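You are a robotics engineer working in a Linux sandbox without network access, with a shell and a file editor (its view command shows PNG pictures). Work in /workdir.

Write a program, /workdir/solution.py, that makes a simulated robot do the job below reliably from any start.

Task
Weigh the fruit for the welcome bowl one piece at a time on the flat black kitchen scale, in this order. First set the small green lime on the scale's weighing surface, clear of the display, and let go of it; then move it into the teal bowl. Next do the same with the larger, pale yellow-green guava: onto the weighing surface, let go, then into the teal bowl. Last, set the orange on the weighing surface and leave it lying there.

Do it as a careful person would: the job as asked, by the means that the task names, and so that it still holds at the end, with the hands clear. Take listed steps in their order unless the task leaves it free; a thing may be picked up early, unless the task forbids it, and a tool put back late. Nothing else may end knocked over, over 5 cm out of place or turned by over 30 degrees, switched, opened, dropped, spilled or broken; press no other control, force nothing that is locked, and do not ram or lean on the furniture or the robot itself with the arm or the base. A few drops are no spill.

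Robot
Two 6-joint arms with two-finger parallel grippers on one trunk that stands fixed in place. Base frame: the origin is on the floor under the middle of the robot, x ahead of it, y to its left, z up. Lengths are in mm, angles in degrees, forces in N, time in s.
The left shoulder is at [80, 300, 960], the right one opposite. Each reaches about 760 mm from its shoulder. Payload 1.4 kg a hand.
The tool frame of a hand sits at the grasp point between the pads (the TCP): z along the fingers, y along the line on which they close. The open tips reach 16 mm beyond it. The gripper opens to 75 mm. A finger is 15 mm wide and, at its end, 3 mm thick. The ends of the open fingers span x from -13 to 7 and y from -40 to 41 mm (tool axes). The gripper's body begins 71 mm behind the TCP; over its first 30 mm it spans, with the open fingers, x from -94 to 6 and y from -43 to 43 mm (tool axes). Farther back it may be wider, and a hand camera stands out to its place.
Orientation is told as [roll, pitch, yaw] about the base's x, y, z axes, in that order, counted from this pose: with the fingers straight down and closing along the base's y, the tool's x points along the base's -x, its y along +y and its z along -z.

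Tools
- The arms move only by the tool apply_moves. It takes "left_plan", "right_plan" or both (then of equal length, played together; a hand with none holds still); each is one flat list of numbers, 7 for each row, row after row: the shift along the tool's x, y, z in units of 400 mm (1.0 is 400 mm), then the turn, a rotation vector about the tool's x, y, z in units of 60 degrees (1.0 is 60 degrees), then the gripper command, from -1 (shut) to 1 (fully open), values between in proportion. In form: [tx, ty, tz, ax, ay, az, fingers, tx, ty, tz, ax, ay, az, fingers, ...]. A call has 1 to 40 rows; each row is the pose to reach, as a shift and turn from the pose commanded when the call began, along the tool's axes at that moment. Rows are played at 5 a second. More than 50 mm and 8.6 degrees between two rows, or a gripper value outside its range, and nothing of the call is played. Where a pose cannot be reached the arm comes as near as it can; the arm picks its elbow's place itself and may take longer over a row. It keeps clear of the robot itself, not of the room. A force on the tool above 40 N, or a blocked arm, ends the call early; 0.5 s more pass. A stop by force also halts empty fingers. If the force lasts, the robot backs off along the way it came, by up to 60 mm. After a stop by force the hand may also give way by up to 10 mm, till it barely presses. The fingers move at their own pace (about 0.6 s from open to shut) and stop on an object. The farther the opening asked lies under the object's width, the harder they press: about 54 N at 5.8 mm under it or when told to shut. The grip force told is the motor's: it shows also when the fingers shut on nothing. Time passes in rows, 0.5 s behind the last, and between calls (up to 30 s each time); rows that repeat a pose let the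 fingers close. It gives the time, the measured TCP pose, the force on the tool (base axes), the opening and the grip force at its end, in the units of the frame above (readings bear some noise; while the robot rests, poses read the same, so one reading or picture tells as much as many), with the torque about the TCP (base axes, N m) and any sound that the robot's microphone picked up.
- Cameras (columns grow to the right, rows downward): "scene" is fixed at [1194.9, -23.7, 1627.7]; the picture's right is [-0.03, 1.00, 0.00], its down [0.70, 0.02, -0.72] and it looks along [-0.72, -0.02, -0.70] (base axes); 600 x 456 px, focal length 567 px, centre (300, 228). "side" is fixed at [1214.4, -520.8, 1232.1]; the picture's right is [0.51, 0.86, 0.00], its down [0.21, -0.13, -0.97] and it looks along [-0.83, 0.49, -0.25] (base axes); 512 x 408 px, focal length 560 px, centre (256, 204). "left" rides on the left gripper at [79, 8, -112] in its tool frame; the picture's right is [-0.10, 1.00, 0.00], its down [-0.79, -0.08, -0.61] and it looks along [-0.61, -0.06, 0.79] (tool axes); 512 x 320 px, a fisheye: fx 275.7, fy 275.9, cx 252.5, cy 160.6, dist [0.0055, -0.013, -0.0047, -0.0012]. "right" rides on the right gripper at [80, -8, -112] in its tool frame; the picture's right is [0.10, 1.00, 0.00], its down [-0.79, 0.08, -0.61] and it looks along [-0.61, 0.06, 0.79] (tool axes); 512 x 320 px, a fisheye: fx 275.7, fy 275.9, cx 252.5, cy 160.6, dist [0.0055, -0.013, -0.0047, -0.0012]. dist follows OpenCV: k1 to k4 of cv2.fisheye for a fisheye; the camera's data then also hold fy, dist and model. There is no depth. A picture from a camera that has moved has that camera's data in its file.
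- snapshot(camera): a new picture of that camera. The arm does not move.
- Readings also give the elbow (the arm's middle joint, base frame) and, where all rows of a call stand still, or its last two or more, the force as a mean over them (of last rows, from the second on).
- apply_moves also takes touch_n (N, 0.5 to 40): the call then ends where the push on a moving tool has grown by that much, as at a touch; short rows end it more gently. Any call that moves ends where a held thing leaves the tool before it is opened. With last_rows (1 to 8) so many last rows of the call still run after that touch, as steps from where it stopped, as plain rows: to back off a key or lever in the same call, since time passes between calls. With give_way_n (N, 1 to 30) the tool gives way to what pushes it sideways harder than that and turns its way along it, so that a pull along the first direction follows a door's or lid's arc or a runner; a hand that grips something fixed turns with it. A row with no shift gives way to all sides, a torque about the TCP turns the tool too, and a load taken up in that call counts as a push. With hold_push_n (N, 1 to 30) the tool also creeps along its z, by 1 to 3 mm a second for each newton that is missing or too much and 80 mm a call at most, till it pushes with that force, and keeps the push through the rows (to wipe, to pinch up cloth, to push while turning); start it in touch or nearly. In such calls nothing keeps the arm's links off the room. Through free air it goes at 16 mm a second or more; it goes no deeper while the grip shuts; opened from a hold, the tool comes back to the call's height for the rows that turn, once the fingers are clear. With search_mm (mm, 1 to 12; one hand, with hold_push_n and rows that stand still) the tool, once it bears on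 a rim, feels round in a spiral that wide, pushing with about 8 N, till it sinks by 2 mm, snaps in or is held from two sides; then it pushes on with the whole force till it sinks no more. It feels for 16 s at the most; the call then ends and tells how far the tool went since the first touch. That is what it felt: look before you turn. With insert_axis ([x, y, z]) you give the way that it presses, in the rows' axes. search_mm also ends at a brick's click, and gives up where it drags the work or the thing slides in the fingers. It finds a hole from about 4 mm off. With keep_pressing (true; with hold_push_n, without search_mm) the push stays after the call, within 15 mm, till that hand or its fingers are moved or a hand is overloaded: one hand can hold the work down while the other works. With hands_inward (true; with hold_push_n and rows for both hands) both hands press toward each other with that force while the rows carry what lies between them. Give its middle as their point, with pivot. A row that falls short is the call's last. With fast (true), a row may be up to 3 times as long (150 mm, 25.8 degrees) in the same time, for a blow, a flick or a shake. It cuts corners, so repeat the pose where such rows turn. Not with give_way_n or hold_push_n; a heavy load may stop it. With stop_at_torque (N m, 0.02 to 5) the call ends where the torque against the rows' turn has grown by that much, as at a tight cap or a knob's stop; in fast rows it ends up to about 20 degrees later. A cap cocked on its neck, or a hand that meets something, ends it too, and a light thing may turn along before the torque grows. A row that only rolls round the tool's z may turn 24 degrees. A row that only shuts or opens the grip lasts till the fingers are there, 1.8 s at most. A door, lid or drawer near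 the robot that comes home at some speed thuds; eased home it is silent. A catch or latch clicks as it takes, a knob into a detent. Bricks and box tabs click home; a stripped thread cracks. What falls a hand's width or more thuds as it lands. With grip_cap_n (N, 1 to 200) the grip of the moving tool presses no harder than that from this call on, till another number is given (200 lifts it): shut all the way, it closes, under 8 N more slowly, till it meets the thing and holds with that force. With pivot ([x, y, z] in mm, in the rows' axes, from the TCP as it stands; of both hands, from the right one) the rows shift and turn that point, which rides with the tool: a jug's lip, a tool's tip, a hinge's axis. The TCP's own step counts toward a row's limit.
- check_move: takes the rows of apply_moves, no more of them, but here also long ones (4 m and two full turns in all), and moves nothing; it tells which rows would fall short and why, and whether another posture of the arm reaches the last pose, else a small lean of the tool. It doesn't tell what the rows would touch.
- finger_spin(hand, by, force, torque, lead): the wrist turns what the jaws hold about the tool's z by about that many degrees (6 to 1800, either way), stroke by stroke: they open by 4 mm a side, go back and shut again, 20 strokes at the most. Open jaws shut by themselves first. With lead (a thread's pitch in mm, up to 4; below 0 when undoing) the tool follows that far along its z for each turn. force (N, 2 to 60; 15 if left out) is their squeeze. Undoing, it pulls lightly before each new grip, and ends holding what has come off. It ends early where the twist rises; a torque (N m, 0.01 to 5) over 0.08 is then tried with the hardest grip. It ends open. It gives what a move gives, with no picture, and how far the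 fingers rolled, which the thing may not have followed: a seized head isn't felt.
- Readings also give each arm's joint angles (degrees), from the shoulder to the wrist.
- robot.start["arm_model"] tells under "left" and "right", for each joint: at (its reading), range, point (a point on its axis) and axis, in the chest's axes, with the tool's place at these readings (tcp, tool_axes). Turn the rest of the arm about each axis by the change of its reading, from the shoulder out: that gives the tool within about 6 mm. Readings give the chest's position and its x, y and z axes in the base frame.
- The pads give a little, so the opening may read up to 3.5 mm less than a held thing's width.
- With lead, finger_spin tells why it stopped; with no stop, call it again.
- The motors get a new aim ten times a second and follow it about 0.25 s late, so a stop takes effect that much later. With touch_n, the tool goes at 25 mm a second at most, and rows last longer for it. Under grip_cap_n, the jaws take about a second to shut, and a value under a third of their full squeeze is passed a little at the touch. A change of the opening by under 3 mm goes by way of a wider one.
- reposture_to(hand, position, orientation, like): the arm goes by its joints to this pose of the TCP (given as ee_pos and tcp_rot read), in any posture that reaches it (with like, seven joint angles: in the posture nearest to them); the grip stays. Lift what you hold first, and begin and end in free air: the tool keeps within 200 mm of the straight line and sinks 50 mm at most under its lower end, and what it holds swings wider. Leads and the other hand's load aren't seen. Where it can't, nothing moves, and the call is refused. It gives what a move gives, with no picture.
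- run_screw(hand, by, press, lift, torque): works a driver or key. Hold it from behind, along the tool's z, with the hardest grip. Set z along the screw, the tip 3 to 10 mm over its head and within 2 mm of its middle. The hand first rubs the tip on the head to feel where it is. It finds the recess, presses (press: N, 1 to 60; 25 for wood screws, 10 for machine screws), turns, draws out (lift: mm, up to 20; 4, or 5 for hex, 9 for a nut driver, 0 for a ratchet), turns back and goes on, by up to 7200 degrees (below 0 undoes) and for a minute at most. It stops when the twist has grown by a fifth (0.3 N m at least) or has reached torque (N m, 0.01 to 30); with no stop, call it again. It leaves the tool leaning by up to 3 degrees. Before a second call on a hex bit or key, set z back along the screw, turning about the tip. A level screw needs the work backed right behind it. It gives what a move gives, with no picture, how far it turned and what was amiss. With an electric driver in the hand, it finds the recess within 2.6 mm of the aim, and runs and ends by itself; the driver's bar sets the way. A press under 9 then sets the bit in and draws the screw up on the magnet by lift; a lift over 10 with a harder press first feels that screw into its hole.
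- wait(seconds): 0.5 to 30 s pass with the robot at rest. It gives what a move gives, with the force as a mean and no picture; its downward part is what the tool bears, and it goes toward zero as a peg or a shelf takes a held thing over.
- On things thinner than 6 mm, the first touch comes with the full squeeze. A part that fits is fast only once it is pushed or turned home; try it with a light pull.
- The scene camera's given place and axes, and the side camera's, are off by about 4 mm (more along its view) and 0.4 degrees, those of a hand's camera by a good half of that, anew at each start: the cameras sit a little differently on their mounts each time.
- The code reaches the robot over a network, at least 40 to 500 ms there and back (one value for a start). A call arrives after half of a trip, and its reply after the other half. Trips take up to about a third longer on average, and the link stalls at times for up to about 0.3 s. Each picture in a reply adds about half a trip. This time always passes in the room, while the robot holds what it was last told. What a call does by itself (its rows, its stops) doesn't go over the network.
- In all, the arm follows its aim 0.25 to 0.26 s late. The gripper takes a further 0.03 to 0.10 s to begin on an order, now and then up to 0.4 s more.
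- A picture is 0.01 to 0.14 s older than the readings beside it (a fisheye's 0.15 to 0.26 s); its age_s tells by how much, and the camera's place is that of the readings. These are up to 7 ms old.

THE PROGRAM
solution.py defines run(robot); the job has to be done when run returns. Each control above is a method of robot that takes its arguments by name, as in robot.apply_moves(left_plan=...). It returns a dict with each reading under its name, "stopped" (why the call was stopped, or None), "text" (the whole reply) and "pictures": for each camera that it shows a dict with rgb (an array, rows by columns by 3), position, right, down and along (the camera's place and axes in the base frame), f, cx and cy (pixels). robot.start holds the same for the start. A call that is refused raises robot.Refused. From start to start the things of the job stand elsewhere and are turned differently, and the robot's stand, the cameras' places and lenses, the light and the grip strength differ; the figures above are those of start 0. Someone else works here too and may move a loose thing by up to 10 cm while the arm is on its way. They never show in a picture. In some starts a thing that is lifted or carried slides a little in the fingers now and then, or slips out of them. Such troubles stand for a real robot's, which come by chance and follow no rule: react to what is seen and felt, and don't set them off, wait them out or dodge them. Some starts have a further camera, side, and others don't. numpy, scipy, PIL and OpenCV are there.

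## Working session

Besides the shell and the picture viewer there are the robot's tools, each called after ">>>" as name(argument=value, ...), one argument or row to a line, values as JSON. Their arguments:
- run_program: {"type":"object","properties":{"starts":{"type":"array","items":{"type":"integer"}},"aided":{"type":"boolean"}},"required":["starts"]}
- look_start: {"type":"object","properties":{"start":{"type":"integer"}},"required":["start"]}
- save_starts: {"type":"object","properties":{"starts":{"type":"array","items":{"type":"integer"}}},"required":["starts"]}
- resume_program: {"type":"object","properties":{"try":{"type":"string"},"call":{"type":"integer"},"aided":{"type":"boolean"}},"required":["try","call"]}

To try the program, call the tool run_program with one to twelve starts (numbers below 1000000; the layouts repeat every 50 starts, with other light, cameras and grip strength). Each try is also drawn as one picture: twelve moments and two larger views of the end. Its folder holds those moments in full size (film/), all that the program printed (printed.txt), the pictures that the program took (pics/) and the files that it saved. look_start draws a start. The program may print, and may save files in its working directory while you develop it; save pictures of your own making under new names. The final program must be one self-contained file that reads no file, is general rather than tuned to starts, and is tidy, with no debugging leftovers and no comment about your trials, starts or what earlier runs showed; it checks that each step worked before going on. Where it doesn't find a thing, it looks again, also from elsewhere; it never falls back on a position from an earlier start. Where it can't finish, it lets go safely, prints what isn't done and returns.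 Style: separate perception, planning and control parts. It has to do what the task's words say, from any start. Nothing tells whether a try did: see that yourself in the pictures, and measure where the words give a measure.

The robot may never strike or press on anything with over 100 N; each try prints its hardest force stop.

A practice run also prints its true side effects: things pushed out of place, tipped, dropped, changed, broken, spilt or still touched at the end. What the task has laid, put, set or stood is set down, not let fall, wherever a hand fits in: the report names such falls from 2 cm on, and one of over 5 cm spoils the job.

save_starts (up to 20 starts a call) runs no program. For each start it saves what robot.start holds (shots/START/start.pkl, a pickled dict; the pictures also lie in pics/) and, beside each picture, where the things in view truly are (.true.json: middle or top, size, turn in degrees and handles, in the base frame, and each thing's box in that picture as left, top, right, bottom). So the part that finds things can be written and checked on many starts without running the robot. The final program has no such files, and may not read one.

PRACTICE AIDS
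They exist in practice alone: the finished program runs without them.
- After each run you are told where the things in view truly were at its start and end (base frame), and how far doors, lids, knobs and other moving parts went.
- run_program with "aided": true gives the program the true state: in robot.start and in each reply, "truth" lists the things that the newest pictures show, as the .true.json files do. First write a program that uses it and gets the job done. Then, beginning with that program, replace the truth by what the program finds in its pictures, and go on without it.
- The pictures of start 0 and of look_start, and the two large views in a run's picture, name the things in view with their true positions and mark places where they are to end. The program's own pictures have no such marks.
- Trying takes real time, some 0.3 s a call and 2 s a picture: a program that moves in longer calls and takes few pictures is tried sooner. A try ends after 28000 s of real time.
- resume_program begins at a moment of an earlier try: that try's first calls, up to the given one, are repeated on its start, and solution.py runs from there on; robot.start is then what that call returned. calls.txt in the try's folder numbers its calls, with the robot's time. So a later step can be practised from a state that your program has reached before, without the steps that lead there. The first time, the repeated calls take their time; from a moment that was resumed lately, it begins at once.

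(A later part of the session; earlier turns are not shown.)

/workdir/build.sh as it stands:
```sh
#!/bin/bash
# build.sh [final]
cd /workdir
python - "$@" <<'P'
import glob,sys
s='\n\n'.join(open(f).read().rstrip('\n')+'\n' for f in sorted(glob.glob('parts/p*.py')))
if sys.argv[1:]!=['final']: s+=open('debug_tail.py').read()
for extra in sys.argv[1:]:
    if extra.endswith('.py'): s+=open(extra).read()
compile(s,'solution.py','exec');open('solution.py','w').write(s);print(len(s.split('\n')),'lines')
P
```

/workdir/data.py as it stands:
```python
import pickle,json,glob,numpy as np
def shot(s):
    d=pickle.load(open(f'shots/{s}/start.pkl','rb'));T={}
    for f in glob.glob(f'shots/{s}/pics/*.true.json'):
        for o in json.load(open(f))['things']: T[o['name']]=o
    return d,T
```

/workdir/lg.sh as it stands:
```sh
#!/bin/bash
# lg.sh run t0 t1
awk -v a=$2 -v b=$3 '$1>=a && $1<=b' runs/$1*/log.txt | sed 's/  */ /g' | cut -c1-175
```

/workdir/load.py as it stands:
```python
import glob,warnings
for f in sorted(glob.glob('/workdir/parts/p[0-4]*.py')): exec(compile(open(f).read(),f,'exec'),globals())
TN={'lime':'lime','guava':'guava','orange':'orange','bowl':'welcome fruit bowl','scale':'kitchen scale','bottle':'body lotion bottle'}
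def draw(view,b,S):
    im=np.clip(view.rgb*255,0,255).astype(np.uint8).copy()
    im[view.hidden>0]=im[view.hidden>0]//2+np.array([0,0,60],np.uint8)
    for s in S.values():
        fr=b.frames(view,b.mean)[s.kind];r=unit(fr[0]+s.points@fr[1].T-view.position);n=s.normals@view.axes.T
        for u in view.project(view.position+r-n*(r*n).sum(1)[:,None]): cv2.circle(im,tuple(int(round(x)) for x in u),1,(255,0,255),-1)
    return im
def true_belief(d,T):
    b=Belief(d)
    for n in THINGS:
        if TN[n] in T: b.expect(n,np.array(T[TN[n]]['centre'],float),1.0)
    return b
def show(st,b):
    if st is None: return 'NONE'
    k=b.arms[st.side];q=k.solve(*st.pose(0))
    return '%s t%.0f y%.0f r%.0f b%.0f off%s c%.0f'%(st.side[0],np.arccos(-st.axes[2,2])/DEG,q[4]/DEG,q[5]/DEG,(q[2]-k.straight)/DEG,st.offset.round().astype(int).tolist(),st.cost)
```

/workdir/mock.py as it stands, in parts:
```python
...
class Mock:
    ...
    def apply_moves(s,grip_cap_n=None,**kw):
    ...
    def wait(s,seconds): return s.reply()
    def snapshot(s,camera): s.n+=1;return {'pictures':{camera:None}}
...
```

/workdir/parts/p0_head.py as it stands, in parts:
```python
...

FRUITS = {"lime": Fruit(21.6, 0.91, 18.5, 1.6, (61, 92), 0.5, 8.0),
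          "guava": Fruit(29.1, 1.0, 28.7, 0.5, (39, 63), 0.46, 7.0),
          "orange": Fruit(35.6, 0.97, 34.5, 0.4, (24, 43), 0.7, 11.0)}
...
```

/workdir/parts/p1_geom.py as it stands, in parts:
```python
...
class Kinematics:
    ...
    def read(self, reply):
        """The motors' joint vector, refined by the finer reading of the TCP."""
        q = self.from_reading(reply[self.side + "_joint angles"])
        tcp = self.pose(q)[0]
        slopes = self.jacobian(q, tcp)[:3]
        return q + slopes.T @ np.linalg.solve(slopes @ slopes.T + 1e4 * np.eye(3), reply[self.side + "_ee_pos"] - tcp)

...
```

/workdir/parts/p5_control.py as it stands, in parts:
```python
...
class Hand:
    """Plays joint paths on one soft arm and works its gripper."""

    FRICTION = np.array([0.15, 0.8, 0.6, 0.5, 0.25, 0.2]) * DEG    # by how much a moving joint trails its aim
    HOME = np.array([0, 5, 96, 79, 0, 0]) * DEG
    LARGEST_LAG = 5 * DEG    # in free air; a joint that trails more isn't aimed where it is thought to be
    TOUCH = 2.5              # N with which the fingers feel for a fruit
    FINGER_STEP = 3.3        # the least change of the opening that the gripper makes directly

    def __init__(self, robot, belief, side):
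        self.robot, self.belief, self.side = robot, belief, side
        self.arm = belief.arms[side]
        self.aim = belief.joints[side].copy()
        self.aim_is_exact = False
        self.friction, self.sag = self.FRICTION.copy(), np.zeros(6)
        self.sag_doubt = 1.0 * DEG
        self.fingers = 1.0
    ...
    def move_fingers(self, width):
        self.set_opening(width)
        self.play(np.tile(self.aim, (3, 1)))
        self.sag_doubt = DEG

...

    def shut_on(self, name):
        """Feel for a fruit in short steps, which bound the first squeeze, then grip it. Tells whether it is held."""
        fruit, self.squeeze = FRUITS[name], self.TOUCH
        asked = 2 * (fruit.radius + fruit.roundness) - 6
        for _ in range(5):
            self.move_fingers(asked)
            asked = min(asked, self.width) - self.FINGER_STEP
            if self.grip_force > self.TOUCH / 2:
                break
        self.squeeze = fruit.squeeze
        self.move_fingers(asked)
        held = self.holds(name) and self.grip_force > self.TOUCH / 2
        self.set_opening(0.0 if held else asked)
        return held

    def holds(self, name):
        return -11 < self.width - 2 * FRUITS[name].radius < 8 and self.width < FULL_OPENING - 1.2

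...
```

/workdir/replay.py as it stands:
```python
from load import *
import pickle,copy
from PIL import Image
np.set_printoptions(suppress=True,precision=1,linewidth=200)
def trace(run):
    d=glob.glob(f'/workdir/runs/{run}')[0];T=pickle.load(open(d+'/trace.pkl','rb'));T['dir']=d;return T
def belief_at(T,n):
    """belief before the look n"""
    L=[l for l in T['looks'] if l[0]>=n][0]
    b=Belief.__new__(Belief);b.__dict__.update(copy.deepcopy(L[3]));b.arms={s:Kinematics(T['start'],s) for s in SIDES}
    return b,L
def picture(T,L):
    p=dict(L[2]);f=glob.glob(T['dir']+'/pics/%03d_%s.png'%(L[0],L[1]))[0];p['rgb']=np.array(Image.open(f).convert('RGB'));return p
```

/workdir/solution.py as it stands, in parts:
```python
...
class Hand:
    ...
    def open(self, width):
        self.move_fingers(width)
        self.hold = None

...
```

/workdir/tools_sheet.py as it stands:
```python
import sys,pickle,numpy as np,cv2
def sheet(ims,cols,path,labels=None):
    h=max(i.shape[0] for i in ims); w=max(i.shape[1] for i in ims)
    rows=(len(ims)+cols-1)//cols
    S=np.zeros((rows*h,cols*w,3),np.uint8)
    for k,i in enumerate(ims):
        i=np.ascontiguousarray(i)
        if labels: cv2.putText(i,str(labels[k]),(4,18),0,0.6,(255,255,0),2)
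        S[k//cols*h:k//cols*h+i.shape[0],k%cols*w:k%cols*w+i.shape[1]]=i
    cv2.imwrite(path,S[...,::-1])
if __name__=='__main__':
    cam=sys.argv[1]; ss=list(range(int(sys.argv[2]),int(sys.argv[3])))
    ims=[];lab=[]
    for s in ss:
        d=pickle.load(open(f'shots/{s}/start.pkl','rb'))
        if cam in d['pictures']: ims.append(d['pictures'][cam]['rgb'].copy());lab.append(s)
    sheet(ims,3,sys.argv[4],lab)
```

```bash
cd /workdir && for r in 014 015 016 017; do echo == $r; cat runs/${r}_start900034/printed.txt | cut -c1-220 | head -60; done; cat t_close.py
```

```text
== 014
start 111.3 75.2 0.1 [-10.0, -1.3, -0.2] [698.6, -173.7, 908.3] None
shut 115.9 52.0 7.9 [2.4, 0.2, 1.1] [699.1, -173.0, 907.4] None
time_s: 115.9
left_ee_pos: [309.7, 302.0, 995.4]
left_tcp_rot: [-0.7, -0.6, 0.6]
left_wrist_force: [-0.2, -0.9, 2.3]
left_mean force: [-0.38, -0.52, 1.17]
left_moment: [-0.01, 0.04, 0.0]
left_grip_width: 51.2
left_gripper_force: 0.1
left_joint angles: [-0.9, 4.2, 0.0, 96.7, 78.6, 89.3, -0.2]
left_elbow: [101.7, 301.7, 1221.1]
right_ee_pos: [699.1, -173.0, 907.4]
right_tcp_rot: [-9.6, -49.6, 43.1]
right_wrist_force: [2.4, 0.2, 1.1]
right_mean force: [-5.2, -0.95, -0.1]
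right_moment: [-0.01, 0.09, 0.01]
right_grip_width: 52.0
right_gripper_force: 7.9
right_joint angles: [8.4, 59.9, 0.0, 43.0, 29.1, 73.2, -22.7]
right_elbow: [306.7, -263.5, 1094.8]
right joints allow a turn about the tool's z of: [140.0, -90.0]
chest position: [0.0, -0.1, 960.0]
chest axes: [[1.0, 0.0, 0.0], [0.0, 1.0, 0.0], [0.0, 0.0, 1.0]]
wait 117.0 52.0 7.8 [2.1, -0.2, 0.2] [699.1, -173.0, 907.3] None
wait 118.1 52.0 8.1 [1.5, -0.8, 1.1] [699.1, -173.0, 907.3] None
wait 119.5 52.0 8.5 [2.2, -0.2, 1.5] [699.1, -173.0, 907.3] None
wait 120.6 52.0 7.9 [2.5, 0.2, 1.1] [699.1, -173.0, 907.3] None
open 122.3 74.7 0.0 [-0.9, -0.1, 0.8] [699.1, -173.0, 907.2] None
== 015
cap 6 jig 0 1.6:54.1/5.6 2.5:54.1/5.4 3.3:54.4/5.1 4.2:54.4/5.9 5.0:54.4/5.6 5.9:54.4/5.1
cap 6 jig 0.002 1.4:55.1/3.7 2.3:52.6/10.0 3.1:52.7/10.2 4.0:52.7/9.9 4.8:52.7/10.0 5.7:52.7/10.4
cap 3 jig 0 1.8:55.1/3.0 2.6:55.1/2.7 3.5:55.1/2.3 4.3:55.1/3.0 5.2:55.1/2.6 6.1:55.1/1.9
cap 3 jig 0.002 0.9:59.3/0.0 1.7:54.0/3.5 2.6:54.0/4.5 3.4:54.0/4.2 4.3:54.0/4.4 5.1:54.0/4.7
cap 6 jig 0 1.9:54.4/3.3 2.7:54.4/3.3 3.6:54.4/3.7 4.4:54.4/3.5 5.3:54.4/4.2 6.1:54.4/3.8
cap 6 jig 0.002 1.5:54.1/4.3 2.3:54.0/3.6 3.1:54.0/3.5 4.0:54.0/3.3 4.9:54.0/3.5 5.7:54.0/3.9
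cap 3 jig 0 1.8:54.8/2.9 2.7:54.8/2.9 3.5:54.8/2.5 4.4:54.8/2.4 5.2:54.8/3.0 6.1:54.7/2.5
cap 3 jig 0.002 1.3:55.2/7.2 2.2:54.5/3.3 3.1:54.5/3.2 3.9:54.5/3.7 4.8:54.5/3.5 5.6:54.5/3.3
cap 4.5 jig 0 1.9:54.2/3.6 2.7:54.2/3.7 3.6:54.2/4.3 4.4:54.2/4.0 5.3:54.2/4.0 6.1:54.2/3.6
cap 4.5 jig 0.002 1.3:54.5/5.5 2.3:54.0/3.3 3.2:54.0/3.3 4.1:54.0/3.5 4.9:54.0/4.3 5.7:54.0/3.4
cap 2 jig 0 1.9:54.8/2.4 2.8:54.8/2.7 3.6:54.8/2.8 4.5:54.8/2.2 5.4:54.8/2.4 6.2:54.8/3.1
cap 2 jig 0.002 1.4:55.6/3.4 2.3:55.2/1.9 3.1:55.2/2.3 4.0:55.2/1.7 4.9:55.2/1.7 5.7:55.2/2.3
steps 6 59>1.2:59.4/0.0 55.8>2.6:55.1/1.8 52.6>4.1:54.5/3.4 49.4>4.9:54.5/4.0 0>5.8:54.5/4.1 0>6.6:54.5/4.5
steps 6 59>2.0:58.1/0.1 55.8>3.4:55.9/0.2 52.6>4.8:52.0/1.8 49.4>6.4:50.4/5.5 0>7.4:50.4/5.5 0>8.3:50.4/5.8
steps 4 59>1.3:59.4/0.2 55.8>2.6:56.3/0.0 52.6>4.0:52.5/0.5 49.4>5.6:49.2/0.1 0>6.6:46.0/4.5 0>7.5:46.0/4.8
== 016
3 55.0/2.7 {'centre': [697.0, -175.0, 904.0], 'yaw': 22.0, 'tilt': 0}
5 55.0/3.7 {'centre': [697.0, -175.0, 904.0], 'yaw': 22.0, 'tilt': 0}
7 54.1/5.1 {'centre': [697.0, -175.0, 904.0], 'yaw': 22.0, 'tilt': 0}
9 54.1/5.4 {'centre': [697.0, -175.0, 904.0], 'yaw': 22.0, 'tilt': 0}
11 53.3/7.1 {'centre': [697.0, -175.0, 904.0], 'yaw': 22.0, 'tilt': 0}
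13 53.1/8.4 {'centre': [697.0, -175.0, 904.0], 'yaw': 22.0, 'tilt': 0}
75.4/0.1 {'centre': [697.0, -175.0, 904.0], 'yaw': 22.0, 'tilt': 0}
== 017
55.0/3.3 55.0/2.7 53.2/8.9 ([[697.0, -175.0, 904.0]], [698.9, -173.1, 907.2]) 117.5
54.8/3.1 54.8/3.7 53.0/9.8 ([[698.0, -176.0, 904.0]], [699.4, -173.8, 908.2]) 124.9
53.4/7.4 53.2/5.7 53.1/5.8 ([[698.0, -175.0, 904.0]], [699.6, -174.1, 907.9]) 131.0
54.6/3.4 54.6/3.2 52.7/8.9 ([[698.0, -175.0, 904.0]], [699.4, -174.1, 907.0]) 137.1
54.6/2.9 54.6/2.8 53.6/5.6 ([[697.0, -176.0, 904.0]], [698.8, -174.3, 907.8]) 142.9
52.8/6.3 52.8/5.9 52.8/5.8 ([[697.0, -175.0, 904.0]], [699.3, -174.6, 907.5]) 149.5
54.3/2.9 54.3/2.2 52.3/8.1 ([[697.0, -176.0, 904.0]], [699.5, -174.9, 907.3]) 156.0
54.5/2.9 54.5/2.2 52.4/9.0 ([[698.0, -176.0, 904.0]], [700.4, -174.8, 909.2]) 162.0
54.6/2.5 54.6/2.2 52.2/8.8 ([[696.0, -176.0, 904.0]], [697.4, -175.3, 906.3]) 168.1
54.2/2.3 54.2/2.0 52.3/8.0 ([[696.0, -176.0, 904.0]], [697.6, -175.4, 906.5]) 175.2
54.3/2.5 54.3/2.2 52.3/7.9 ([[696.0, -176.0, 904.0]], [697.8, -175.5, 906.5]) 181.3
54.3/2.6 54.3/2.6 52.5/8.1 ([[696.0, -176.0, 904.0]], [698.3, -175.2, 906.7]) 187.5
54.5/2.6 54.5/2.5 52.2/9.0 ([[696.0, -176.0, 904.0]], [698.4, -175.7, 906.7]) 194.7
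54.3/2.6 54.3/2.6 52.6/8.8 ([[696.0, -176.0, 904.0]], [698.5, -175.5, 906.7]) 200.8
from load import *
import pickle,sys,time
from tools_sheet import sheet
from data import shot
ims=[]
L=pickle.load(open(f'runs/003_start0/log.pkl','rb'));st,T=shot(0)
print([(l[0],l[1]) for l in L])
b=Belief(st)
for cam in ('scene','side'):
    v=b.open_view(cam,st['pictures'][cam]);S=b.learn(v,THINGS)
for tag,cam,snap,last in L:
    if cam not in SIDES: continue
    b.note_reading(last);t=time.time()
    v=b.open_view(cam,snap['pictures'][cam]);S=b.learn(v,THINGS)
    print(tag,'sur %.0f'%b.last[0],sorted(b.last[1]),' '.join(f"{n}:{np.linalg.norm((b.place(n)-T[TN[n]]['centre'])[:2]):.1f}"+('*' if n in S else '') for n in THINGS if n in b.known and TN[n] in T),'F' if 'fingers' in S else '')
    ims.append(draw(v,b,S));cv2.putText(ims[-1],f'{tag}',(4,18),0,.6,(255,255,0),2)
    ims.append(np.uint8(np.dstack([v.like['orange'],v.like['guava'],v.like['fingers']*.5])*255))
sheet(ims[:16],4,'view/a.png')
```

```bash
cd /workdir && cat runs/017_start900034/solution.py; python3 - <<'E'
import json,glob
f=sorted(glob.glob('shots/0/*true.json')+glob.glob('shots/0/pics/*true.json'))[0]
for o in json.load(open(f)) if isinstance(json.load(open(f)),list) else json.load(open(f)).get('things',[]): print(o)
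E
python3 - <<'E'
import sys;sys.path.insert(0,'/workdir')
import os;os.chdir('/workdir')
from replay import *
T=trace('018_start150')
for L in T['looks']:
    if 50<L[0]<110: print(L[0],L[1],L[5].get('guava') or L[5].get('gift guava'))
E
```

```text
def run(robot):
    def mv(f,n,cap,jig=0.0):
        return robot.apply_moves(right_plan=[0,0,0,0,0,jig,f]*n,grip_cap_n=cap)
    def s(r): return '%.1f/%.1f'%(r['right_grip_width'],r['right_gripper_force'])
    def g(r): return [o['centre'] for o in r.get('truth',[]) if 'guava' in o['name']],r['right_ee_pos']
    robot.snapshot(camera='right')
    for k in range(14):
        out=[s(mv(2*53/75-1,2,2.5)),s(mv(-1,2,2.5))]
        r=mv(-1,2,9);print(' '.join(out),s(r),g(r),r['time_s'])
        if k in (0,13): robot.snapshot(camera='right')
        mv(1,2,9)
{'name': 'lime', 'centre': [522.0, 175.0, 893.0], 'size': [48.0, 46.0, 44.0], 'yaw': 92.0, 'tilt': 43, 'foot_top_z': [855.0, 931.0], 'box': [140, 314, 156, 327]}
{'name': 'kitchen scale pan', 'top': [500.0, -9.0, 893.0], 'size': [146.0, 140.0], 'yaw': 180.0}
{'name': 'welcome fruit bowl', 'centre': [716.0, 14.0, 906.0], 'size': [210.0, 200.0, 62.0], 'yaw': 173.0, 'tilt': 0, 'foot_top_z': [875.0, 937.0], 'box': [54, 304, 171, 372]}
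{'name': 'guava', 'centre': [596.0, -195.0, 904.0], 'size': [59.0, 59.0, 57.0], 'yaw': -155.0, 'tilt': 0, 'foot_top_z': [875.0, 932.0], 'box': [-8, 271, 31, 318]}
{'name': 'orange', 'centre': [484.0, -252.0, 909.0], 'size': [72.0, 72.0, 69.0], 'yaw': -139.0, 'tilt': 0, 'foot_top_z': [875.0, 944.0], 'box': [-45, 235, -14, 290]}
{'name': 'kitchen scale tare button', 'centre': [445.0, 95.0, 894.0], 'handles': [[445.0, 95.0, 896.0]], 'moves': 'slides', 'axis': [0.0, 0.0, -1.0], 'now': -0.0, 'shut_open': [0.0, 2.0], 'box': [63, 267, 79, 279]}
{'name': 'body lotion bottle', 'centre': [620.0, 180.0, 930.0], 'size': [38.0, 38.0, 110.0], 'yaw': 75.0, 'tilt': 0, 'foot_top_z': [875.0, 985.0], 'box': [161, 339, 199, 393]}
{'name': 'kitchen scale', 'centre': [500.0, 9.0, 884.0], 'size': [170.0, 220.0, 18.0], 'yaw': 180.0, 'tilt': 0, 'foot_top_z': [875.0, 893.0], 'box': [-24, 229, 137, 324]}
{'name': 'gift basket', 'centre': [700.0, 429.0, 897.0], 'size': [240.0, 170.0, 45.0], 'yaw': 94.0, 'tilt': 0, 'foot_top_z': [875.0, 920.0], 'box': [329, 294, 438, 364]}
{'name': 'rose wine bottle', 'centre': [648.0, -522.0, 1036.0], 'size': [87.0, 87.0, 322.0], 'yaw': 122.0, 'tilt': 0, 'foot_top_z': [875.0, 1197.0], 'box': [-39, 263, -9, 314]}
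52 scene {'name': 'guava', 'centre': [596.0, -195.0, 904.0], 'size': [59.0, 59.0, 57.0], 'yaw': -155.0, 'tilt': 0, 'foot_top_z': [875.0, 932.0]}
53 scene {'name': 'guava', 'centre': [596.0, -195.0, 904.0], 'size': [59.0, 59.0, 57.0], 'yaw': -155.0, 'tilt': 0, 'foot_top_z': [875.0, 932.0]}
56 right {'name': 'guava', 'centre': [596.0, -195.0, 904.0], 'size': [59.0, 59.0, 57.0], 'yaw': -155.0, 'tilt': 0, 'foot_top_z': [875.0, 932.0]}
59 right {'name': 'guava', 'centre': [596.0, -195.0, 904.0], 'size': [59.0, 59.0, 57.0], 'yaw': -155.0, 'tilt': 0, 'foot_top_z': [875.0, 932.0]}
61 right {'name': 'guava', 'centre': [596.0, -195.0, 904.0], 'size': [59.0, 59.0, 57.0], 'yaw': -155.0, 'tilt': 0, 'foot_top_z': [875.0, 932.0]}
66 scene {'name': 'guava', 'centre': [596.0, -196.0, 904.0], 'size': [59.0, 59.0, 57.0], 'yaw': -154.0, 'tilt': 0, 'foot_top_z': [875.0, 932.0]}
69 right {'name': 'guava', 'centre': [596.0, -196.0, 904.0], 'size': [59.0, 59.0, 57.0], 'yaw': -154.0, 'tilt': 0, 'foot_top_z': [875.0, 932.0]}
71 right {'name': 'guava', 'centre': [596.0, -196.0, 904.0], 'size': [59.0, 59.0, 57.0], 'yaw': -154.0, 'tilt': 0, 'foot_top_z': [875.0, 932.0]}
78 scene {'name': 'guava', 'centre': [503.0, -16.0, 988.0], 'size': [59.0, 59.0, 57.0], 'yaw': -120.0, 'tilt': 3, 'foot_top_z': [957.0, 1018.0]}
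79 right {'name': 'guava', 'centre': [503.0, -16.0, 988.0], 'size': [59.0, 59.0, 57.0], 'yaw': -120.0, 'tilt': 3, 'foot_top_z': [957.0, 1018.0]}
86 right {'name': 'guava', 'centre': [502.0, -12.0, 922.0], 'size': [59.0, 59.0, 57.0], 'yaw': -120.0, 'tilt': 0, 'foot_top_z': [893.0, 950.0]}
88 right {'name': 'guava', 'centre': [502.0, -12.0, 922.0], 'size': [59.0, 59.0, 57.0], 'yaw': -120.0, 'tilt': 0, 'foot_top_z': [893.0, 950.0]}
89 scene {'name': 'guava', 'centre': [502.0, -12.0, 922.0], 'size': [59.0, 59.0, 57.0], 'yaw': -120.0, 'tilt': 0, 'foot_top_z': [893.0, 950.0]}
93 left {'name': 'guava', 'centre': [502.0, -12.0, 922.0], 'size': [59.0, 59.0, 57.0], 'yaw': -120.0, 'tilt': 0, 'foot_top_z': [893.0, 950.0]}
96 left {'name': 'guava', 'centre': [502.0, -12.0, 922.0], 'size': [59.0, 59.0, 57.0], 'yaw': -120.0, 'tilt': 0, 'foot_top_z': [893.0, 950.0]}
102 scene {'name': 'guava', 'centre': [631.0, 32.0, 977.0], 'size': [59.0, 59.0, 57.0], 'yaw': -110.0, 'tilt': 24, 'foot_top_z': [935.0, 1020.0]}
103 left {'name': 'guava', 'centre': [631.0, 32.0, 977.0], 'size': [59.0, 59.0, 57.0], 'yaw': -110.0, 'tilt': 24, 'foot_top_z': [935.0, 1020.0]}
109 scene {'name': 'guava', 'centre': [703.0, 3.0, 906.0], 'size': [59.0, 59.0, 57.0], 'yaw': -79.0, 'tilt': 74, 'foot_top_z': [860.0, 952.0]}
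```

```bash
cd /workdir && cp solution.py keep_018.py && rm -rf parts_018 && cp -r parts parts_018 && cat > solution.py <<'E'
def run(robot):
    def mv(w,n,cap,jig=0.0):
        r=robot.apply_moves(right_plan=[0,0,0,0,0,jig,max(2*w/75-1,-1)]*n,grip_cap_n=cap)
        return r
    def s(r): return '%.1f/%.1f%s@%.1f'%(r['right_grip_width'],r['right_gripper_force'],'!' if r['stopped'] else '',r['time_s'])
    def g(r): return [o['centre'] for o in r.get('truth',[]) if 'guava' in o['name']]
    r=robot.snapshot(camera='right');print([k for k in r], g(r))
    for k in range(3):
        print('steps',[(w,s(mv(w,1,7))) for w in (63,59.7,56.4,53.1)],s(robot.wait(seconds=0.5)))
        mv(75,2,7)
    for k in range(10):
        print('direct',s(mv(53.2,1,2.5)),s(mv(53.2,1,2.5)),s(mv(53.2,1,2.5)))
        mv(75,2,7)
    for k in range(1):
        print('steps',[(w,s(mv(w,1,7))) for w in (63,59.7,56.4,53.1)],s(robot.wait(seconds=0.5)))
        mv(75,2,7)
    print(g(robot.snapshot(camera='right')))
E
```

```text
(no output)
```

>>> resume_program(
  try="018_start150",
  call=62,
  aided=true,
)

```text
start 150: the program ran to its end; ended at 195 s after 66 calls; force stops 0; side effects: gift guava broken; picture: runs/019_start150/film.png
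truly, at the start (base frame, mm): lime middle [522.0, 175.0, 893.0], turned 92.0 degrees; kitchen scale pan top [500.0, -9.0, 893.0], turned 180.0 degrees; welcome fruit bowl middle [716.0, 14.0, 906.0], turned 173.0 degrees; guava middle [596.0, -195.0, 904.0], turned -155.0 degrees; orange middle [484.0, -252.0, 909.0], turned -139.0 degrees; kitchen scale tare button middle [445.0, 95.0, 894.0], slid to -0.0 (shut 0.0, open 2.0); body lotion bottle middle [620.0, 180.0, 930.0], turned 75.0 degrees; kitchen scale middle [500.0, 9.0, 884.0], turned 180.0 degrees; gift basket middle [700.0, 429.0, 897.0], turned 94.0 degrees; rose wine bottle middle [648.0, -522.0, 1036.0], turned 122.0 degrees
truly, at the end (base frame, mm): lime middle [752.0, 27.0, 902.0], turned 67.0 degrees; kitchen scale pan top [500.0, -9.0, 893.0], turned -180.0 degrees; welcome fruit bowl middle [716.0, 14.0, 906.0], turned 173.0 degrees; guava middle [596.0, -198.0, 904.0], turned -154.0 degrees; orange middle [484.0, -252.0, 909.0], turned -139.0 degrees; kitchen scale middle [500.0, 9.0, 884.0], turned -180.0 degrees; kitchen scale tare button middle [445.0, 95.0, 894.0], slid to -0.0 (shut 0.0, open 2.0); body lotion bottle middle [620.0, 180.0, 930.0], turned 75.0 degrees; rose wine bottle middle [648.0, -522.0, 1036.0], turned 122.0 degrees; gadget top drawer middle [651.0, -54.0, 590.0], slid to 0.0 (shut 0.0, open 425.0); chocolate bar middle [878.0, -479.0, 879.0], turned 39.0 degrees; gift basket middle [700.0, 429.0, 897.0], turned 94.0 degrees; rose wine bottle middle [690.0, -602.0, 1036.0], turned 102.0 degrees; chocolate bar middle [900.0, -501.0, 887.0], turned 33.0 degrees
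truly, parts that move: kitchen scale tare button slides from 0 (shut) to 2 (open) mm: -0 at the start, -0 to -0 on the way, -0 at the end; bowl drawer slides from 0 (shut) to 425 (open) mm: 0 at the start, 0 to 0 on the way, 0 at the end; gadget top drawer slides from 0 (shut) to 425 (open) mm: 0 at the start, 0 to 0 on the way, 0 at the end
['stopped', 'text', 'taken', 'truth', 'pictures'] [[596.0, -195.0, 904.0]]
steps [(63, '62.9/0.0@119.8'), (59.7, '59.2/0.1@121.1'), (56.4, '56.3/4.9@122.4'), (53.1, '53.7/8.4@123.2')] 52.9/0.0@124.4
steps [(63, '63.5/0.1@127.6'), (59.7, '59.4/0.0@128.4'), (56.4, '55.5/0.2@129.7'), (53.1, '55.6/0.1@130.9')] 52.6/0.1@132.0
steps [(63, '68.0/0.0@135.1'), (59.7, '60.8/0.1@136.8'), (56.4, '57.1/0.1@137.6'), (53.1, '52.5/0.6@138.8')] 52.5/0.0@139.9
direct 52.5/0.5@143.1 52.5/0.1@143.9 52.5/0.0@144.7
direct 53.1/0.7@147.8 53.1/0.1@148.6 53.1/0.1@149.4
direct 52.9/0.3@152.6 52.9/0.4@153.3 52.9/0.1@154.1
direct 52.8/0.1@157.3 52.8/0.4@158.1 52.8/0.1@158.9
direct 52.9/0.7@162.0 52.9/0.4@162.8 52.9/0.0@163.6
direct 52.6/0.1@166.7 52.6/0.2@167.6 52.6/0.4@168.3
direct 53.0/0.0@171.5 53.0/0.8@172.3 53.0/0.0@173.0
direct 53.0/0.2@176.2 53.0/0.1@177.0 53.0/0.5@177.8
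direct 52.7/0.1@180.9 52.7/0.1@181.7 52.7/0.0@182.5
direct 52.9/0.4@185.7 52.9/0.3@186.4 52.9/0.2@187.2
steps [(63, '61.7/0.0@189.8'), (59.7, '58.0/0.1@190.6'), (56.4, '57.2/0.2@191.6'), (53.1, '52.4/0.1@193.1')] 52.4/0.3@194.1
[[596.0, -198.0, 904.0]]
```

```bash
cd /workdir && cat > solution.py <<'E'
def run(robot):
    def mv(w,n,cap,jig=0.0):
        r=robot.apply_moves(right_plan=[0,0,0,0,0,jig,max(2*w/75-1,-1)]*n,grip_cap_n=cap)
        return r
    def s(r): return '%.1f/%.1f%s'%(r['right_grip_width'],r['right_gripper_force'],'!' if r['stopped'] else '')
    def g(r): return [o['centre'] for o in r.get('truth',[]) if 'guava' in o['name']]
    for cap in (2,3,4,5,6,7,8):
        out=[]
        for k in range(5):
            out.append(s(mv(0,1,cap))+' '+s(robot.wait(seconds=1.0)))
            mv(70,1,cap)
        print(cap,' | '.join(out))
    print(g(robot.snapshot(camera='right')))
E
```

```text
(no output)
```

>>> resume_program(
  try="018_start150",
  call=62,
  aided=true,
)

```text
start 150: the program ran to its end; ended at 274 s after 106 calls; force stops 0; side effects: none; picture: runs/020_start150/film.png
truly, at the start (base frame, mm): lime middle [522.0, 175.0, 893.0], turned 92.0 degrees; kitchen scale pan top [500.0, -9.0, 893.0], turned 180.0 degrees; welcome fruit bowl middle [716.0, 14.0, 906.0], turned 173.0 degrees; guava middle [596.0, -195.0, 904.0], turned -155.0 degrees; orange middle [484.0, -252.0, 909.0], turned -139.0 degrees; kitchen scale tare button middle [445.0, 95.0, 894.0], slid to -0.0 (shut 0.0, open 2.0); body lotion bottle middle [620.0, 180.0, 930.0], turned 75.0 degrees; kitchen scale middle [500.0, 9.0, 884.0], turned 180.0 degrees; gift basket middle [700.0, 429.0, 897.0], turned 94.0 degrees; rose wine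 bottle middle [648.0, -522.0, 1036.0], turned 122.0 degrees
truly, at the end (base frame, mm): lime middle [752.0, 27.0, 902.0], turned 67.0 degrees; kitchen scale pan top [500.0, -9.0, 893.0], turned -180.0 degrees; welcome fruit bowl middle [716.0, 14.0, 906.0], turned 173.0 degrees; guava middle [597.0, -198.0, 904.0], turned -152.0 degrees; orange middle [484.0, -252.0, 909.0], turned -139.0 degrees; kitchen scale middle [500.0, 9.0, 884.0], turned -180.0 degrees; kitchen scale tare button middle [445.0, 95.0, 894.0], slid to -0.0 (shut 0.0, open 2.0); rose wine bottle middle [648.0, -522.0, 1036.0], turned 122.0 degrees; body lotion bottle middle [620.0, 180.0, 930.0], turned 75.0 degrees; gadget top drawer middle [651.0, -54.0, 590.0], slid to 0.0 (shut 0.0, open 425.0); chocolate bar middle [878.0, -479.0, 879.0], turned 39.0 degrees; gift basket middle [700.0, 429.0, 897.0], turned 94.0 degrees; rose wine bottle middle [690.0, -602.0, 1036.0], turned 102.0 degrees; chocolate bar middle [900.0, -501.0, 887.0], turned 33.0 degrees
truly, parts that move: kitchen scale tare button slides from 0 (shut) to 2 (open) mm: -0 at the start, -0 to -0 on the way, -0 at the end; gadget top drawer slides from 0 (shut) to 425 (open) mm: 0 at the start, 0 to 0 on the way, 0 at the end
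2 54.7/7.9 54.1/5.8 | 55.8/2.4 56.1/2.4 | 55.6/3.3 55.6/3.2 | 56.8/0.9 52.2/15.4 | 54.5/3.0 54.5/2.5
3 54.0/3.3 54.0/3.1 | 53.3/10.1 53.0/6.7 | 54.1/3.2 54.1/3.2 | 54.7/1.7 54.7/2.6 | 52.8/9.8 51.8/6.7
4 52.4/10.0 51.8/7.7 | 52.9/15.2 52.0/6.5 | 52.0/9.4 52.0/7.5 | 52.8/14.3 51.9/7.9 | 52.4/6.8 52.4/6.7
5 52.2/8.2 51.8/7.1 | 53.1/3.2 53.1/3.6 | 53.0/4.7 53.0/5.0 | 51.8/9.0 51.7/8.3 | 52.1/9.8 51.5/8.7
6 51.8/8.4 51.7/8.5 | 51.8/8.9 51.8/9.1 | 52.9/4.3 52.9/4.7 | 52.5/5.6 52.5/5.1 | 52.1/10.3 51.8/9.2
7 52.5/6.3 52.5/5.6 | 52.8/4.6 52.8/3.7 | 52.7/5.5 52.7/5.8 | 52.4/5.7 52.4/6.4 | 53.0/4.7 53.0/4.3
8 51.6/12.6 51.0/9.4 | 52.1/4.8 52.1/5.1 | 51.7/14.1 51.0/8.0 | 51.8/7.0 51.8/7.0 | 50.9/9.2 50.8/9.2
[[597.0, -198.0, 904.0]]
```

```bash
cd /workdir && cat > solution.py <<'E'
def run(robot):
    def mv(w,n,cap,jig=0.0):
        r=robot.apply_moves(right_plan=[0,0,0,0,0,jig,max(2*w/75-1,-1)]*n,grip_cap_n=cap)
        return r
    def s(r): return '%.1f/%.1f%s'%(r['right_grip_width'],r['right_gripper_force'],'!' if r['stopped'] else '')
    def g(r): return [o['centre'] for o in r.get('truth',[]) if 'guava' in o['name']]
    for k in range(12):
        out=[]
        for cap in (1.5,3,6):
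            out.append(s(mv(0,4,cap))+' '+s(mv(0,2,6)))
            mv(75,1,cap)
        print(' | '.join(out))
    print(g(robot.snapshot(camera='right')))
E
```

```text
(no output)
```

>>> resume_program(
  try="018_start150",
  call=62,
  aided=true,
)

```text
start 150: the program ran to its end; ended at 299 s after 109 calls; force stops 0; side effects: none; picture: runs/021_start150/film.png
truly, at the start (base frame, mm): lime middle [522.0, 175.0, 893.0], turned 92.0 degrees; kitchen scale pan top [500.0, -9.0, 893.0], turned 180.0 degrees; welcome fruit bowl middle [716.0, 14.0, 906.0], turned 173.0 degrees; guava middle [596.0, -195.0, 904.0], turned -155.0 degrees; orange middle [484.0, -252.0, 909.0], turned -139.0 degrees; kitchen scale tare button middle [445.0, 95.0, 894.0], slid to -0.0 (shut 0.0, open 2.0); body lotion bottle middle [620.0, 180.0, 930.0], turned 75.0 degrees; kitchen scale middle [500.0, 9.0, 884.0], turned 180.0 degrees; gift basket middle [700.0, 429.0, 897.0], turned 94.0 degrees; rose wine bottle middle [648.0, -522.0, 1036.0], turned 122.0 degrees
truly, at the end (base frame, mm): lime middle [752.0, 27.0, 902.0], turned 67.0 degrees; kitchen scale pan top [500.0, -9.0, 893.0], turned -180.0 degrees; welcome fruit bowl middle [716.0, 14.0, 906.0], turned 173.0 degrees; guava middle [594.0, -199.0, 904.0], turned -151.0 degrees; orange middle [484.0, -252.0, 909.0], turned -139.0 degrees; kitchen scale middle [500.0, 9.0, 884.0], turned -180.0 degrees; kitchen scale tare button middle [445.0, 95.0, 894.0], slid to -0.0 (shut 0.0, open 2.0); rose wine bottle middle [648.0, -522.0, 1036.0], turned 122.0 degrees; body lotion bottle middle [620.0, 180.0, 930.0], turned 75.0 degrees; gadget top drawer middle [651.0, -54.0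, 590.0], slid to 0.0 (shut 0.0, open 425.0); chocolate bar middle [878.0, -479.0, 879.0], turned 39.0 degrees; gift basket middle [700.0, 429.0, 897.0], turned 94.0 degrees; rose wine bottle middle [690.0, -602.0, 1036.0], turned 102.0 degrees; chocolate bar middle [900.0, -501.0, 887.0], turned 33.0 degrees
truly, parts that move: kitchen scale tare button slides from 0 (shut) to 2 (open) mm: -0 at the start, -0 to -0 on the way, -0 at the end; gadget top drawer slides from 0 (shut) to 425 (open) mm: 0 at the start, 0 to 0 on the way, 0 at the end
53.6/5.4 53.9/7.1 | 55.7/2.6 53.1/7.1 | 53.1/6.9 53.2/6.6
54.9/3.0 52.8/7.7 | 53.2/6.4 53.2/6.3 | 52.2/10.0 52.2/9.6
54.7/2.9 52.5/8.0 | 54.6/2.6 52.2/9.1 | 52.0/8.9 52.0/8.3
54.5/2.3 52.1/7.8 | 54.3/2.4 52.5/7.6 | 52.0/9.5 52.0/9.4
54.6/2.2 53.9/3.6 | 54.6/2.6 53.7/3.7 | 54.0/4.3 54.0/4.0
54.5/2.6 52.2/8.5 | 54.6/2.5 52.6/7.6 | 52.0/8.2 52.0/8.8
54.4/2.0 51.8/9.8 | 53.5/3.9 53.5/3.7 | 53.9/3.7 53.9/4.0
54.0/2.8 52.2/7.7 | 54.7/2.4 52.2/8.2 | 52.0/8.5 52.0/8.5
54.5/2.2 52.3/7.7 | 54.6/1.9 52.3/7.8 | 52.0/8.5 52.0/8.4
54.6/1.7 51.6/8.8 | 54.5/2.1 52.1/8.3 | 53.1/4.6 53.1/4.4
54.5/2.0 52.1/8.7 | 53.6/4.0 51.8/8.3 | 52.6/5.6 52.6/5.4
53.3/3.3 52.1/7.4 | 53.7/3.2 51.7/8.8 | 52.1/7.3 52.1/6.5
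[[594.0, -199.0, 904.0]]
```

```bash
cd /workdir && python3 - <<'E'
import re
p='parts/p5_control.py';s=open(p).read()
a=s.index("    def shut_on(self, name):");b=s.index("    def holds(self, name):")
s=s[:a]+'''    def shut_on(self, name):
        """Feel for a fruit with the lightest squeeze, which closes slowly, then grip it. Tells whether it is held."""
        self.squeeze = self.TOUCH
        for _ in range(3):
            self.move_fingers(0.0)
            if self.grip_force > self.TOUCH / 2:
                break
        self.squeeze = FRUITS[name].squeeze
        self.move_fingers(0.0)
        return self.holds(name)

'''+s[b:]
s=s.replace("    FINGER_STEP = 3.3        # the least change of the opening that the gripper makes directly\n","")
open(p,'w').write(s)
p='parts/p0_head.py';s=open(p).read()
s=s.replace("(61, 92), 0.5, 8.0)","(61, 92), 0.5, 7.5)").replace("(39, 63), 0.46, 7.0)","(39, 63), 0.46, 6.5)")
open(p,'w').write(s)
E
./build.sh; ./lg.sh 018_start900034 70 150
```

```text
1738 lines
 71.9 #35 moved 65 miss [ 0.3 2.3 -3.8] lag [-0.2 0.8 -0.7 1. -0.2 0.2] w58.4 
 71.9 #36 look left scale*[2,0] bowl*[1,-1] bottle[1,0] lime*[1,1,1] guava*[1,0,0] orange*[1,0,1]
 71.9 STANCE left at [502.9 -32.4 912. ] tilt49 yaw2 roll2 bend76 off[-0.3 0. 3.9] way[-0.6 0.5 0.7] c1
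 75.3 #37 moved 58 miss [-1.6 0.7 -0.3] lag [-0. -0.6 0.5 0.6 0.4 0.3] w64.8 
 75.3 #37 reached, miss [ 1.4 -0.5 -1. ] F [-6.5, 4.8, -0.9] w 64.8
 75.3 #38 look left scale*[2,0] bowl*[1,-1] bottle[1,0] lime*[1,0,1] guava*[1,0,0] orange*[1,0,1]
 78.3 #39 moved 43 miss [-0.5 -0.2 -0.7] lag [ 0.1 -0.8 0.7 0.5 0.6 0.2] w64.8 
 78.3 #39 reached, miss [ 0.6 -0.5 0.3] F [-4.9, 3.1, 0.6] w 64.8
 81.1 #40 text: stopped in row 3 (left hand): the held thing left the tool; the commanded pose is now the measured one
 81.1 SETBACK stopped in row 3 (left hand): the held thing left the tool; the commanded pose is now the measured one
 81.1 == recover
 82.6 #41 open 56.8
 84.8 #42 moved 56 miss [ 0.6 -0.9 2. ] lag [ 0. 0.9 -0. -0.2 0. -0. ] w56.8 
 84.8 find lime scale bowl
 84.8 #43 look scene scale*[2,0] bowl*[1,-1] bottle*[1,0] lime*[-2,-1,1] guava*[1,0,0] orange*[1,0,1]
 84.8 == pick lime bowl
 84.8 stance right at [503.1 -32.4 912.1] tilt46 yaw-1 roll-1 bend84 off[-0.2 0. 3.6] way[-0.6 -0.4 0.7] c3
 94.8 #45 moved 363 miss [4.4 0.3 0.3] lag [-0.3 0.4 -0.1 -0.1 0.2 -0.1] w56.8 
 99.2 #47 moved 268 miss [1.8 0.8 3.4] lag [-0.2 -0.2 -0.5 0.9 0.2 0. ] w75.2 
 99.2 #48 look right scale*[1,0] bowl*[0,-1] bottle[1,0] lime*[13,2,0] guava*[0,0,0] orange*[0,0,1]
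 99.2 STANCE right at [517.6 -28.9 910.6] tilt49 yaw-1 roll-1 bend83 off[0.1 0. 4. ] way[-0.6 -0.4 0.7] c3
 105.3 #49 moved 67 miss [-1.9 -1.8 -5.2] lag [ 0.1 -0.6 0.6 0.4 0. 0.2] w64.9 
 106.6 #50 moved 6 miss [-1.5 0.2 -2.4] lag [ 0.1 -0.6 -0.1 -0.2 -0.2 -0.2] w64.9 
 106.6 #50 reached, miss [2.6 1. 0.7] F [-3.3, -2.6, 0.8] w 64.9
 106.6 #51 look right scale*[1,0] bowl*[0,-1] bottle[1,0] lime*[10,3,1] guava*[0,-1,0] orange[0,0,1]
 109.7 #52 moved 45 miss [-0.6 0.1 -1.1] lag [-0.2 -0.7 0.4 0.8 -0.2 0.1] w64.9 
 109.7 #52 reached, miss [1.1 0.4 0.3] F [-4.0, -2.8, 0.2] w 64.9
 113.8 #54 shut 40.8 6.3
 115.7 #55 moved 33 miss [-0.7 0.4 1.1] lag [-0.1 1.3 -0.2 0.2 -0.1 0.1] w40.8 
 115.7 == put bowl [4.6 0. 3.2]
 115.7 stance right at [679.7 -13.7 936.4] tilt58 yaw2 roll-5 bend26 off[4.6 0. 3.2] way[-0.4 -0.2 0.9] c41
 120.4 #56 moved 163 miss [-0.1 -0.9 -0.9] lag [ 0.2 -0.6 0.7 0.4 -0.4 0.2] w40.8 
 120.4 #57 look scene scale*[1,0] bowl*[0,-1] bottle*[1,0] guava*[0,0,0] orange[0,0,1]
 120.4 #58 look right scale[1,0] bowl*[-1,-1] bottle[0,0] guava[0,0,0] orange[-1,0,1]
 120.4 STANCE right at [679.4 -13.6 936.5] tilt58 yaw2 roll-5 bend27 off[4.6 0. 3.2] way[-0.4 -0.2 0.9] c41
 124.6 #59 moved 39 miss [-1. 0.7 -4.5] lag [ 0.2 -0.9 0.7 0.5 -0.3 0.2] w40.8 
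 125.9 #60 moved 5 miss [-3.1 -1.3 -3.9] lag [ 0.1 -0.8 0.4 -0.9 0.1 0.2] w40.8 
 125.9 #60 reached, miss [ 5.1 0.7 -0.8] F [4.3, 1.8, 1.7] w 40.8
 127.6 #61 moved 25 miss [ -5.1 -2. -18.5] lag [ 0.2 -1.9 -0.1 -1.6 0.4 0.2] w40.8 PRESS
 129.0 #62 moved 19 miss [ -6.4 -2.7 -15.7] lag [ 0.2 -1.3 -0.4 -2.7 0.3 0.1] w40.8 PRESS
 130.4 #63 text: right hand out of reach, approached as far as the arm can: row 1 (row 1: the arm is stretched; short by 0.0 mm and 4.0 degrees)
 130.4 #63 open 51.7
 132.7 #64 moved 58 miss [6.3 4.6 9. ] lag [ 0. -5. 14.8 -13.2 0. -0.1] w51.7 
 134.3 find lime
 134.3 #66 look scene scale*[1,0] bowl*[0,-1] bottle*[1,0] lime*[-1,-2,-4] guava*[0,0,0] orange[-1,0,1]
 134.3 rests on bowl [722.2 70.8 898.4]
 134.3 ==== TRANSFER guava scale
 134.3 find guava scale bowl
 134.3 #67 look scene scale*[1,0] bowl*[-1,-1] bottle*[1,0] lime*[-1,-2,-3] guava*[0,0,0] orange[-1,0,1]
 134.3 == pick guava scale
 134.3 stance right at [ 696.6 -175.2 904. ] tilt48 yaw-15 roll-24 bend27 off[-3. 0. 0.7] way[-0.6 -0.4 0.7] c5
 141.2 #69 moved 186 miss [ 2.1 -0.6 -0.9] lag [ 0.3 -0.6 0.1 -0.4 0.3 0.3] w51.7 
 141.2 #70 look right scale[0,-1] bowl*[-1,-2] bottle*[0,-1] lime[-2,-3,-3] guava*[-1,-1,0] orange[-2,-1,1]
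 141.2 STANCE right at [ 695.7 -176.4 904. ] tilt47 yaw-15 roll-24 bend28 off[-3. 0. 0.7] way[-0.6 -0.4 0.7] c2
 145.6 #71 moved 57 miss [-4.3 3.7 1.6] lag [-0.2 -0.8 0.7 -0.4 -0.3 -0.2] w74.5 
 146.9 #72 moved 6 miss [2.8 0.2 7.5] lag [-0.2 0.8 -0. -0.3 -0.3 -0.2] w74.5 
 148.1 #73 moved 8 miss [ 0.9 -0. 3.8] lag [-0.1 1.2 -0.1 0.3 -0.2 -0.2] w74.5 
 148.1 #73 reached, miss [-3.2 -1. -2. ] F [5.3, -0.1, -0.1] w 74.5
 148.1 #74 look right scale[0,-1] bowl[-1,-2] bottle*[0,-1] lime[-2,-3,-3] guava*[-1,-2,0] orange[-2,-1,1]
```

```bash
cd /workdir && cat vs.py && python3 vs.py 018_start900034 38 48 51 57 58 66 && python3 - <<'E'
from replay import *
T=trace('018_start900034')
for L in T['looks']:
    if 30<L[0]<70: print(L[0],L[1],L[5].get('lime'))
print(T['looks'][0][5]['welcome fruit bowl'])
E
```

```text
import sys,cv2,glob
from tools_sheet import sheet
ims=[]
for a in sys.argv[1:]:
    if not a.isdigit() or '_' in a: d=glob.glob(f'runs/{a}')[0];continue
    ims.append(cv2.imread(f'{d}/v{int(a):03d}.jpg')[...,::-1])
sheet(ims,3 if len(ims)>4 else 2,'view/a.png')
31 left {'name': 'lime', 'centre': [502.0, -33.0, 911.0], 'size': [48.0, 46.0, 44.0], 'yaw': 123.0, 'tilt': 43, 'foot_top_z': [873.0, 949.0]}
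33 left {'name': 'lime', 'centre': [502.0, -33.0, 911.0], 'size': [48.0, 46.0, 44.0], 'yaw': 123.0, 'tilt': 43, 'foot_top_z': [873.0, 949.0]}
34 scene {'name': 'lime', 'centre': [502.0, -33.0, 911.0], 'size': [48.0, 46.0, 44.0], 'yaw': 123.0, 'tilt': 43, 'foot_top_z': [873.0, 949.0]}
36 left {'name': 'lime', 'centre': [502.0, -33.0, 911.0], 'size': [48.0, 46.0, 44.0], 'yaw': 123.0, 'tilt': 43, 'foot_top_z': [873.0, 949.0]}
38 left {'name': 'lime', 'centre': [502.0, -33.0, 911.0], 'size': [48.0, 46.0, 44.0], 'yaw': 123.0, 'tilt': 43, 'foot_top_z': [873.0, 949.0]}
43 scene {'name': 'lime', 'centre': [505.0, -31.0, 911.0], 'size': [48.0, 46.0, 44.0], 'yaw': 123.0, 'tilt': 43, 'foot_top_z': [873.0, 949.0]}
48 right {'name': 'lime', 'centre': [505.0, -31.0, 911.0], 'size': [48.0, 46.0, 44.0], 'yaw': 123.0, 'tilt': 43, 'foot_top_z': [873.0, 949.0]}
51 right {'name': 'lime', 'centre': [505.0, -31.0, 911.0], 'size': [48.0, 46.0, 44.0], 'yaw': 123.0, 'tilt': 43, 'foot_top_z': [873.0, 949.0]}
57 scene {'name': 'lime', 'centre': [651.0, -19.0, 986.0], 'size': [48.0, 46.0, 44.0], 'yaw': 113.0, 'tilt': 37, 'foot_top_z': [949.0, 1023.0]}
58 right {'name': 'lime', 'centre': [651.0, -19.0, 986.0], 'size': [48.0, 46.0, 44.0], 'yaw': 113.0, 'tilt': 37, 'foot_top_z': [949.0, 1023.0]}
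66 scene {'name': 'lime', 'centre': [723.0, 73.0, 902.0], 'size': [48.0, 46.0, 44.0], 'yaw': -167.0, 'tilt': 63, 'foot_top_z': [866.0, 939.0]}
67 scene {'name': 'lime', 'centre': [723.0, 73.0, 902.0], 'size': [48.0, 46.0, 44.0], 'yaw': -167.0, 'tilt': 63, 'foot_top_z': [866.0, 939.0]}Traceback (most recent call last):
  File "<stdin>", line 5, in <module>
KeyError: 'welcome fruit bowl'
```

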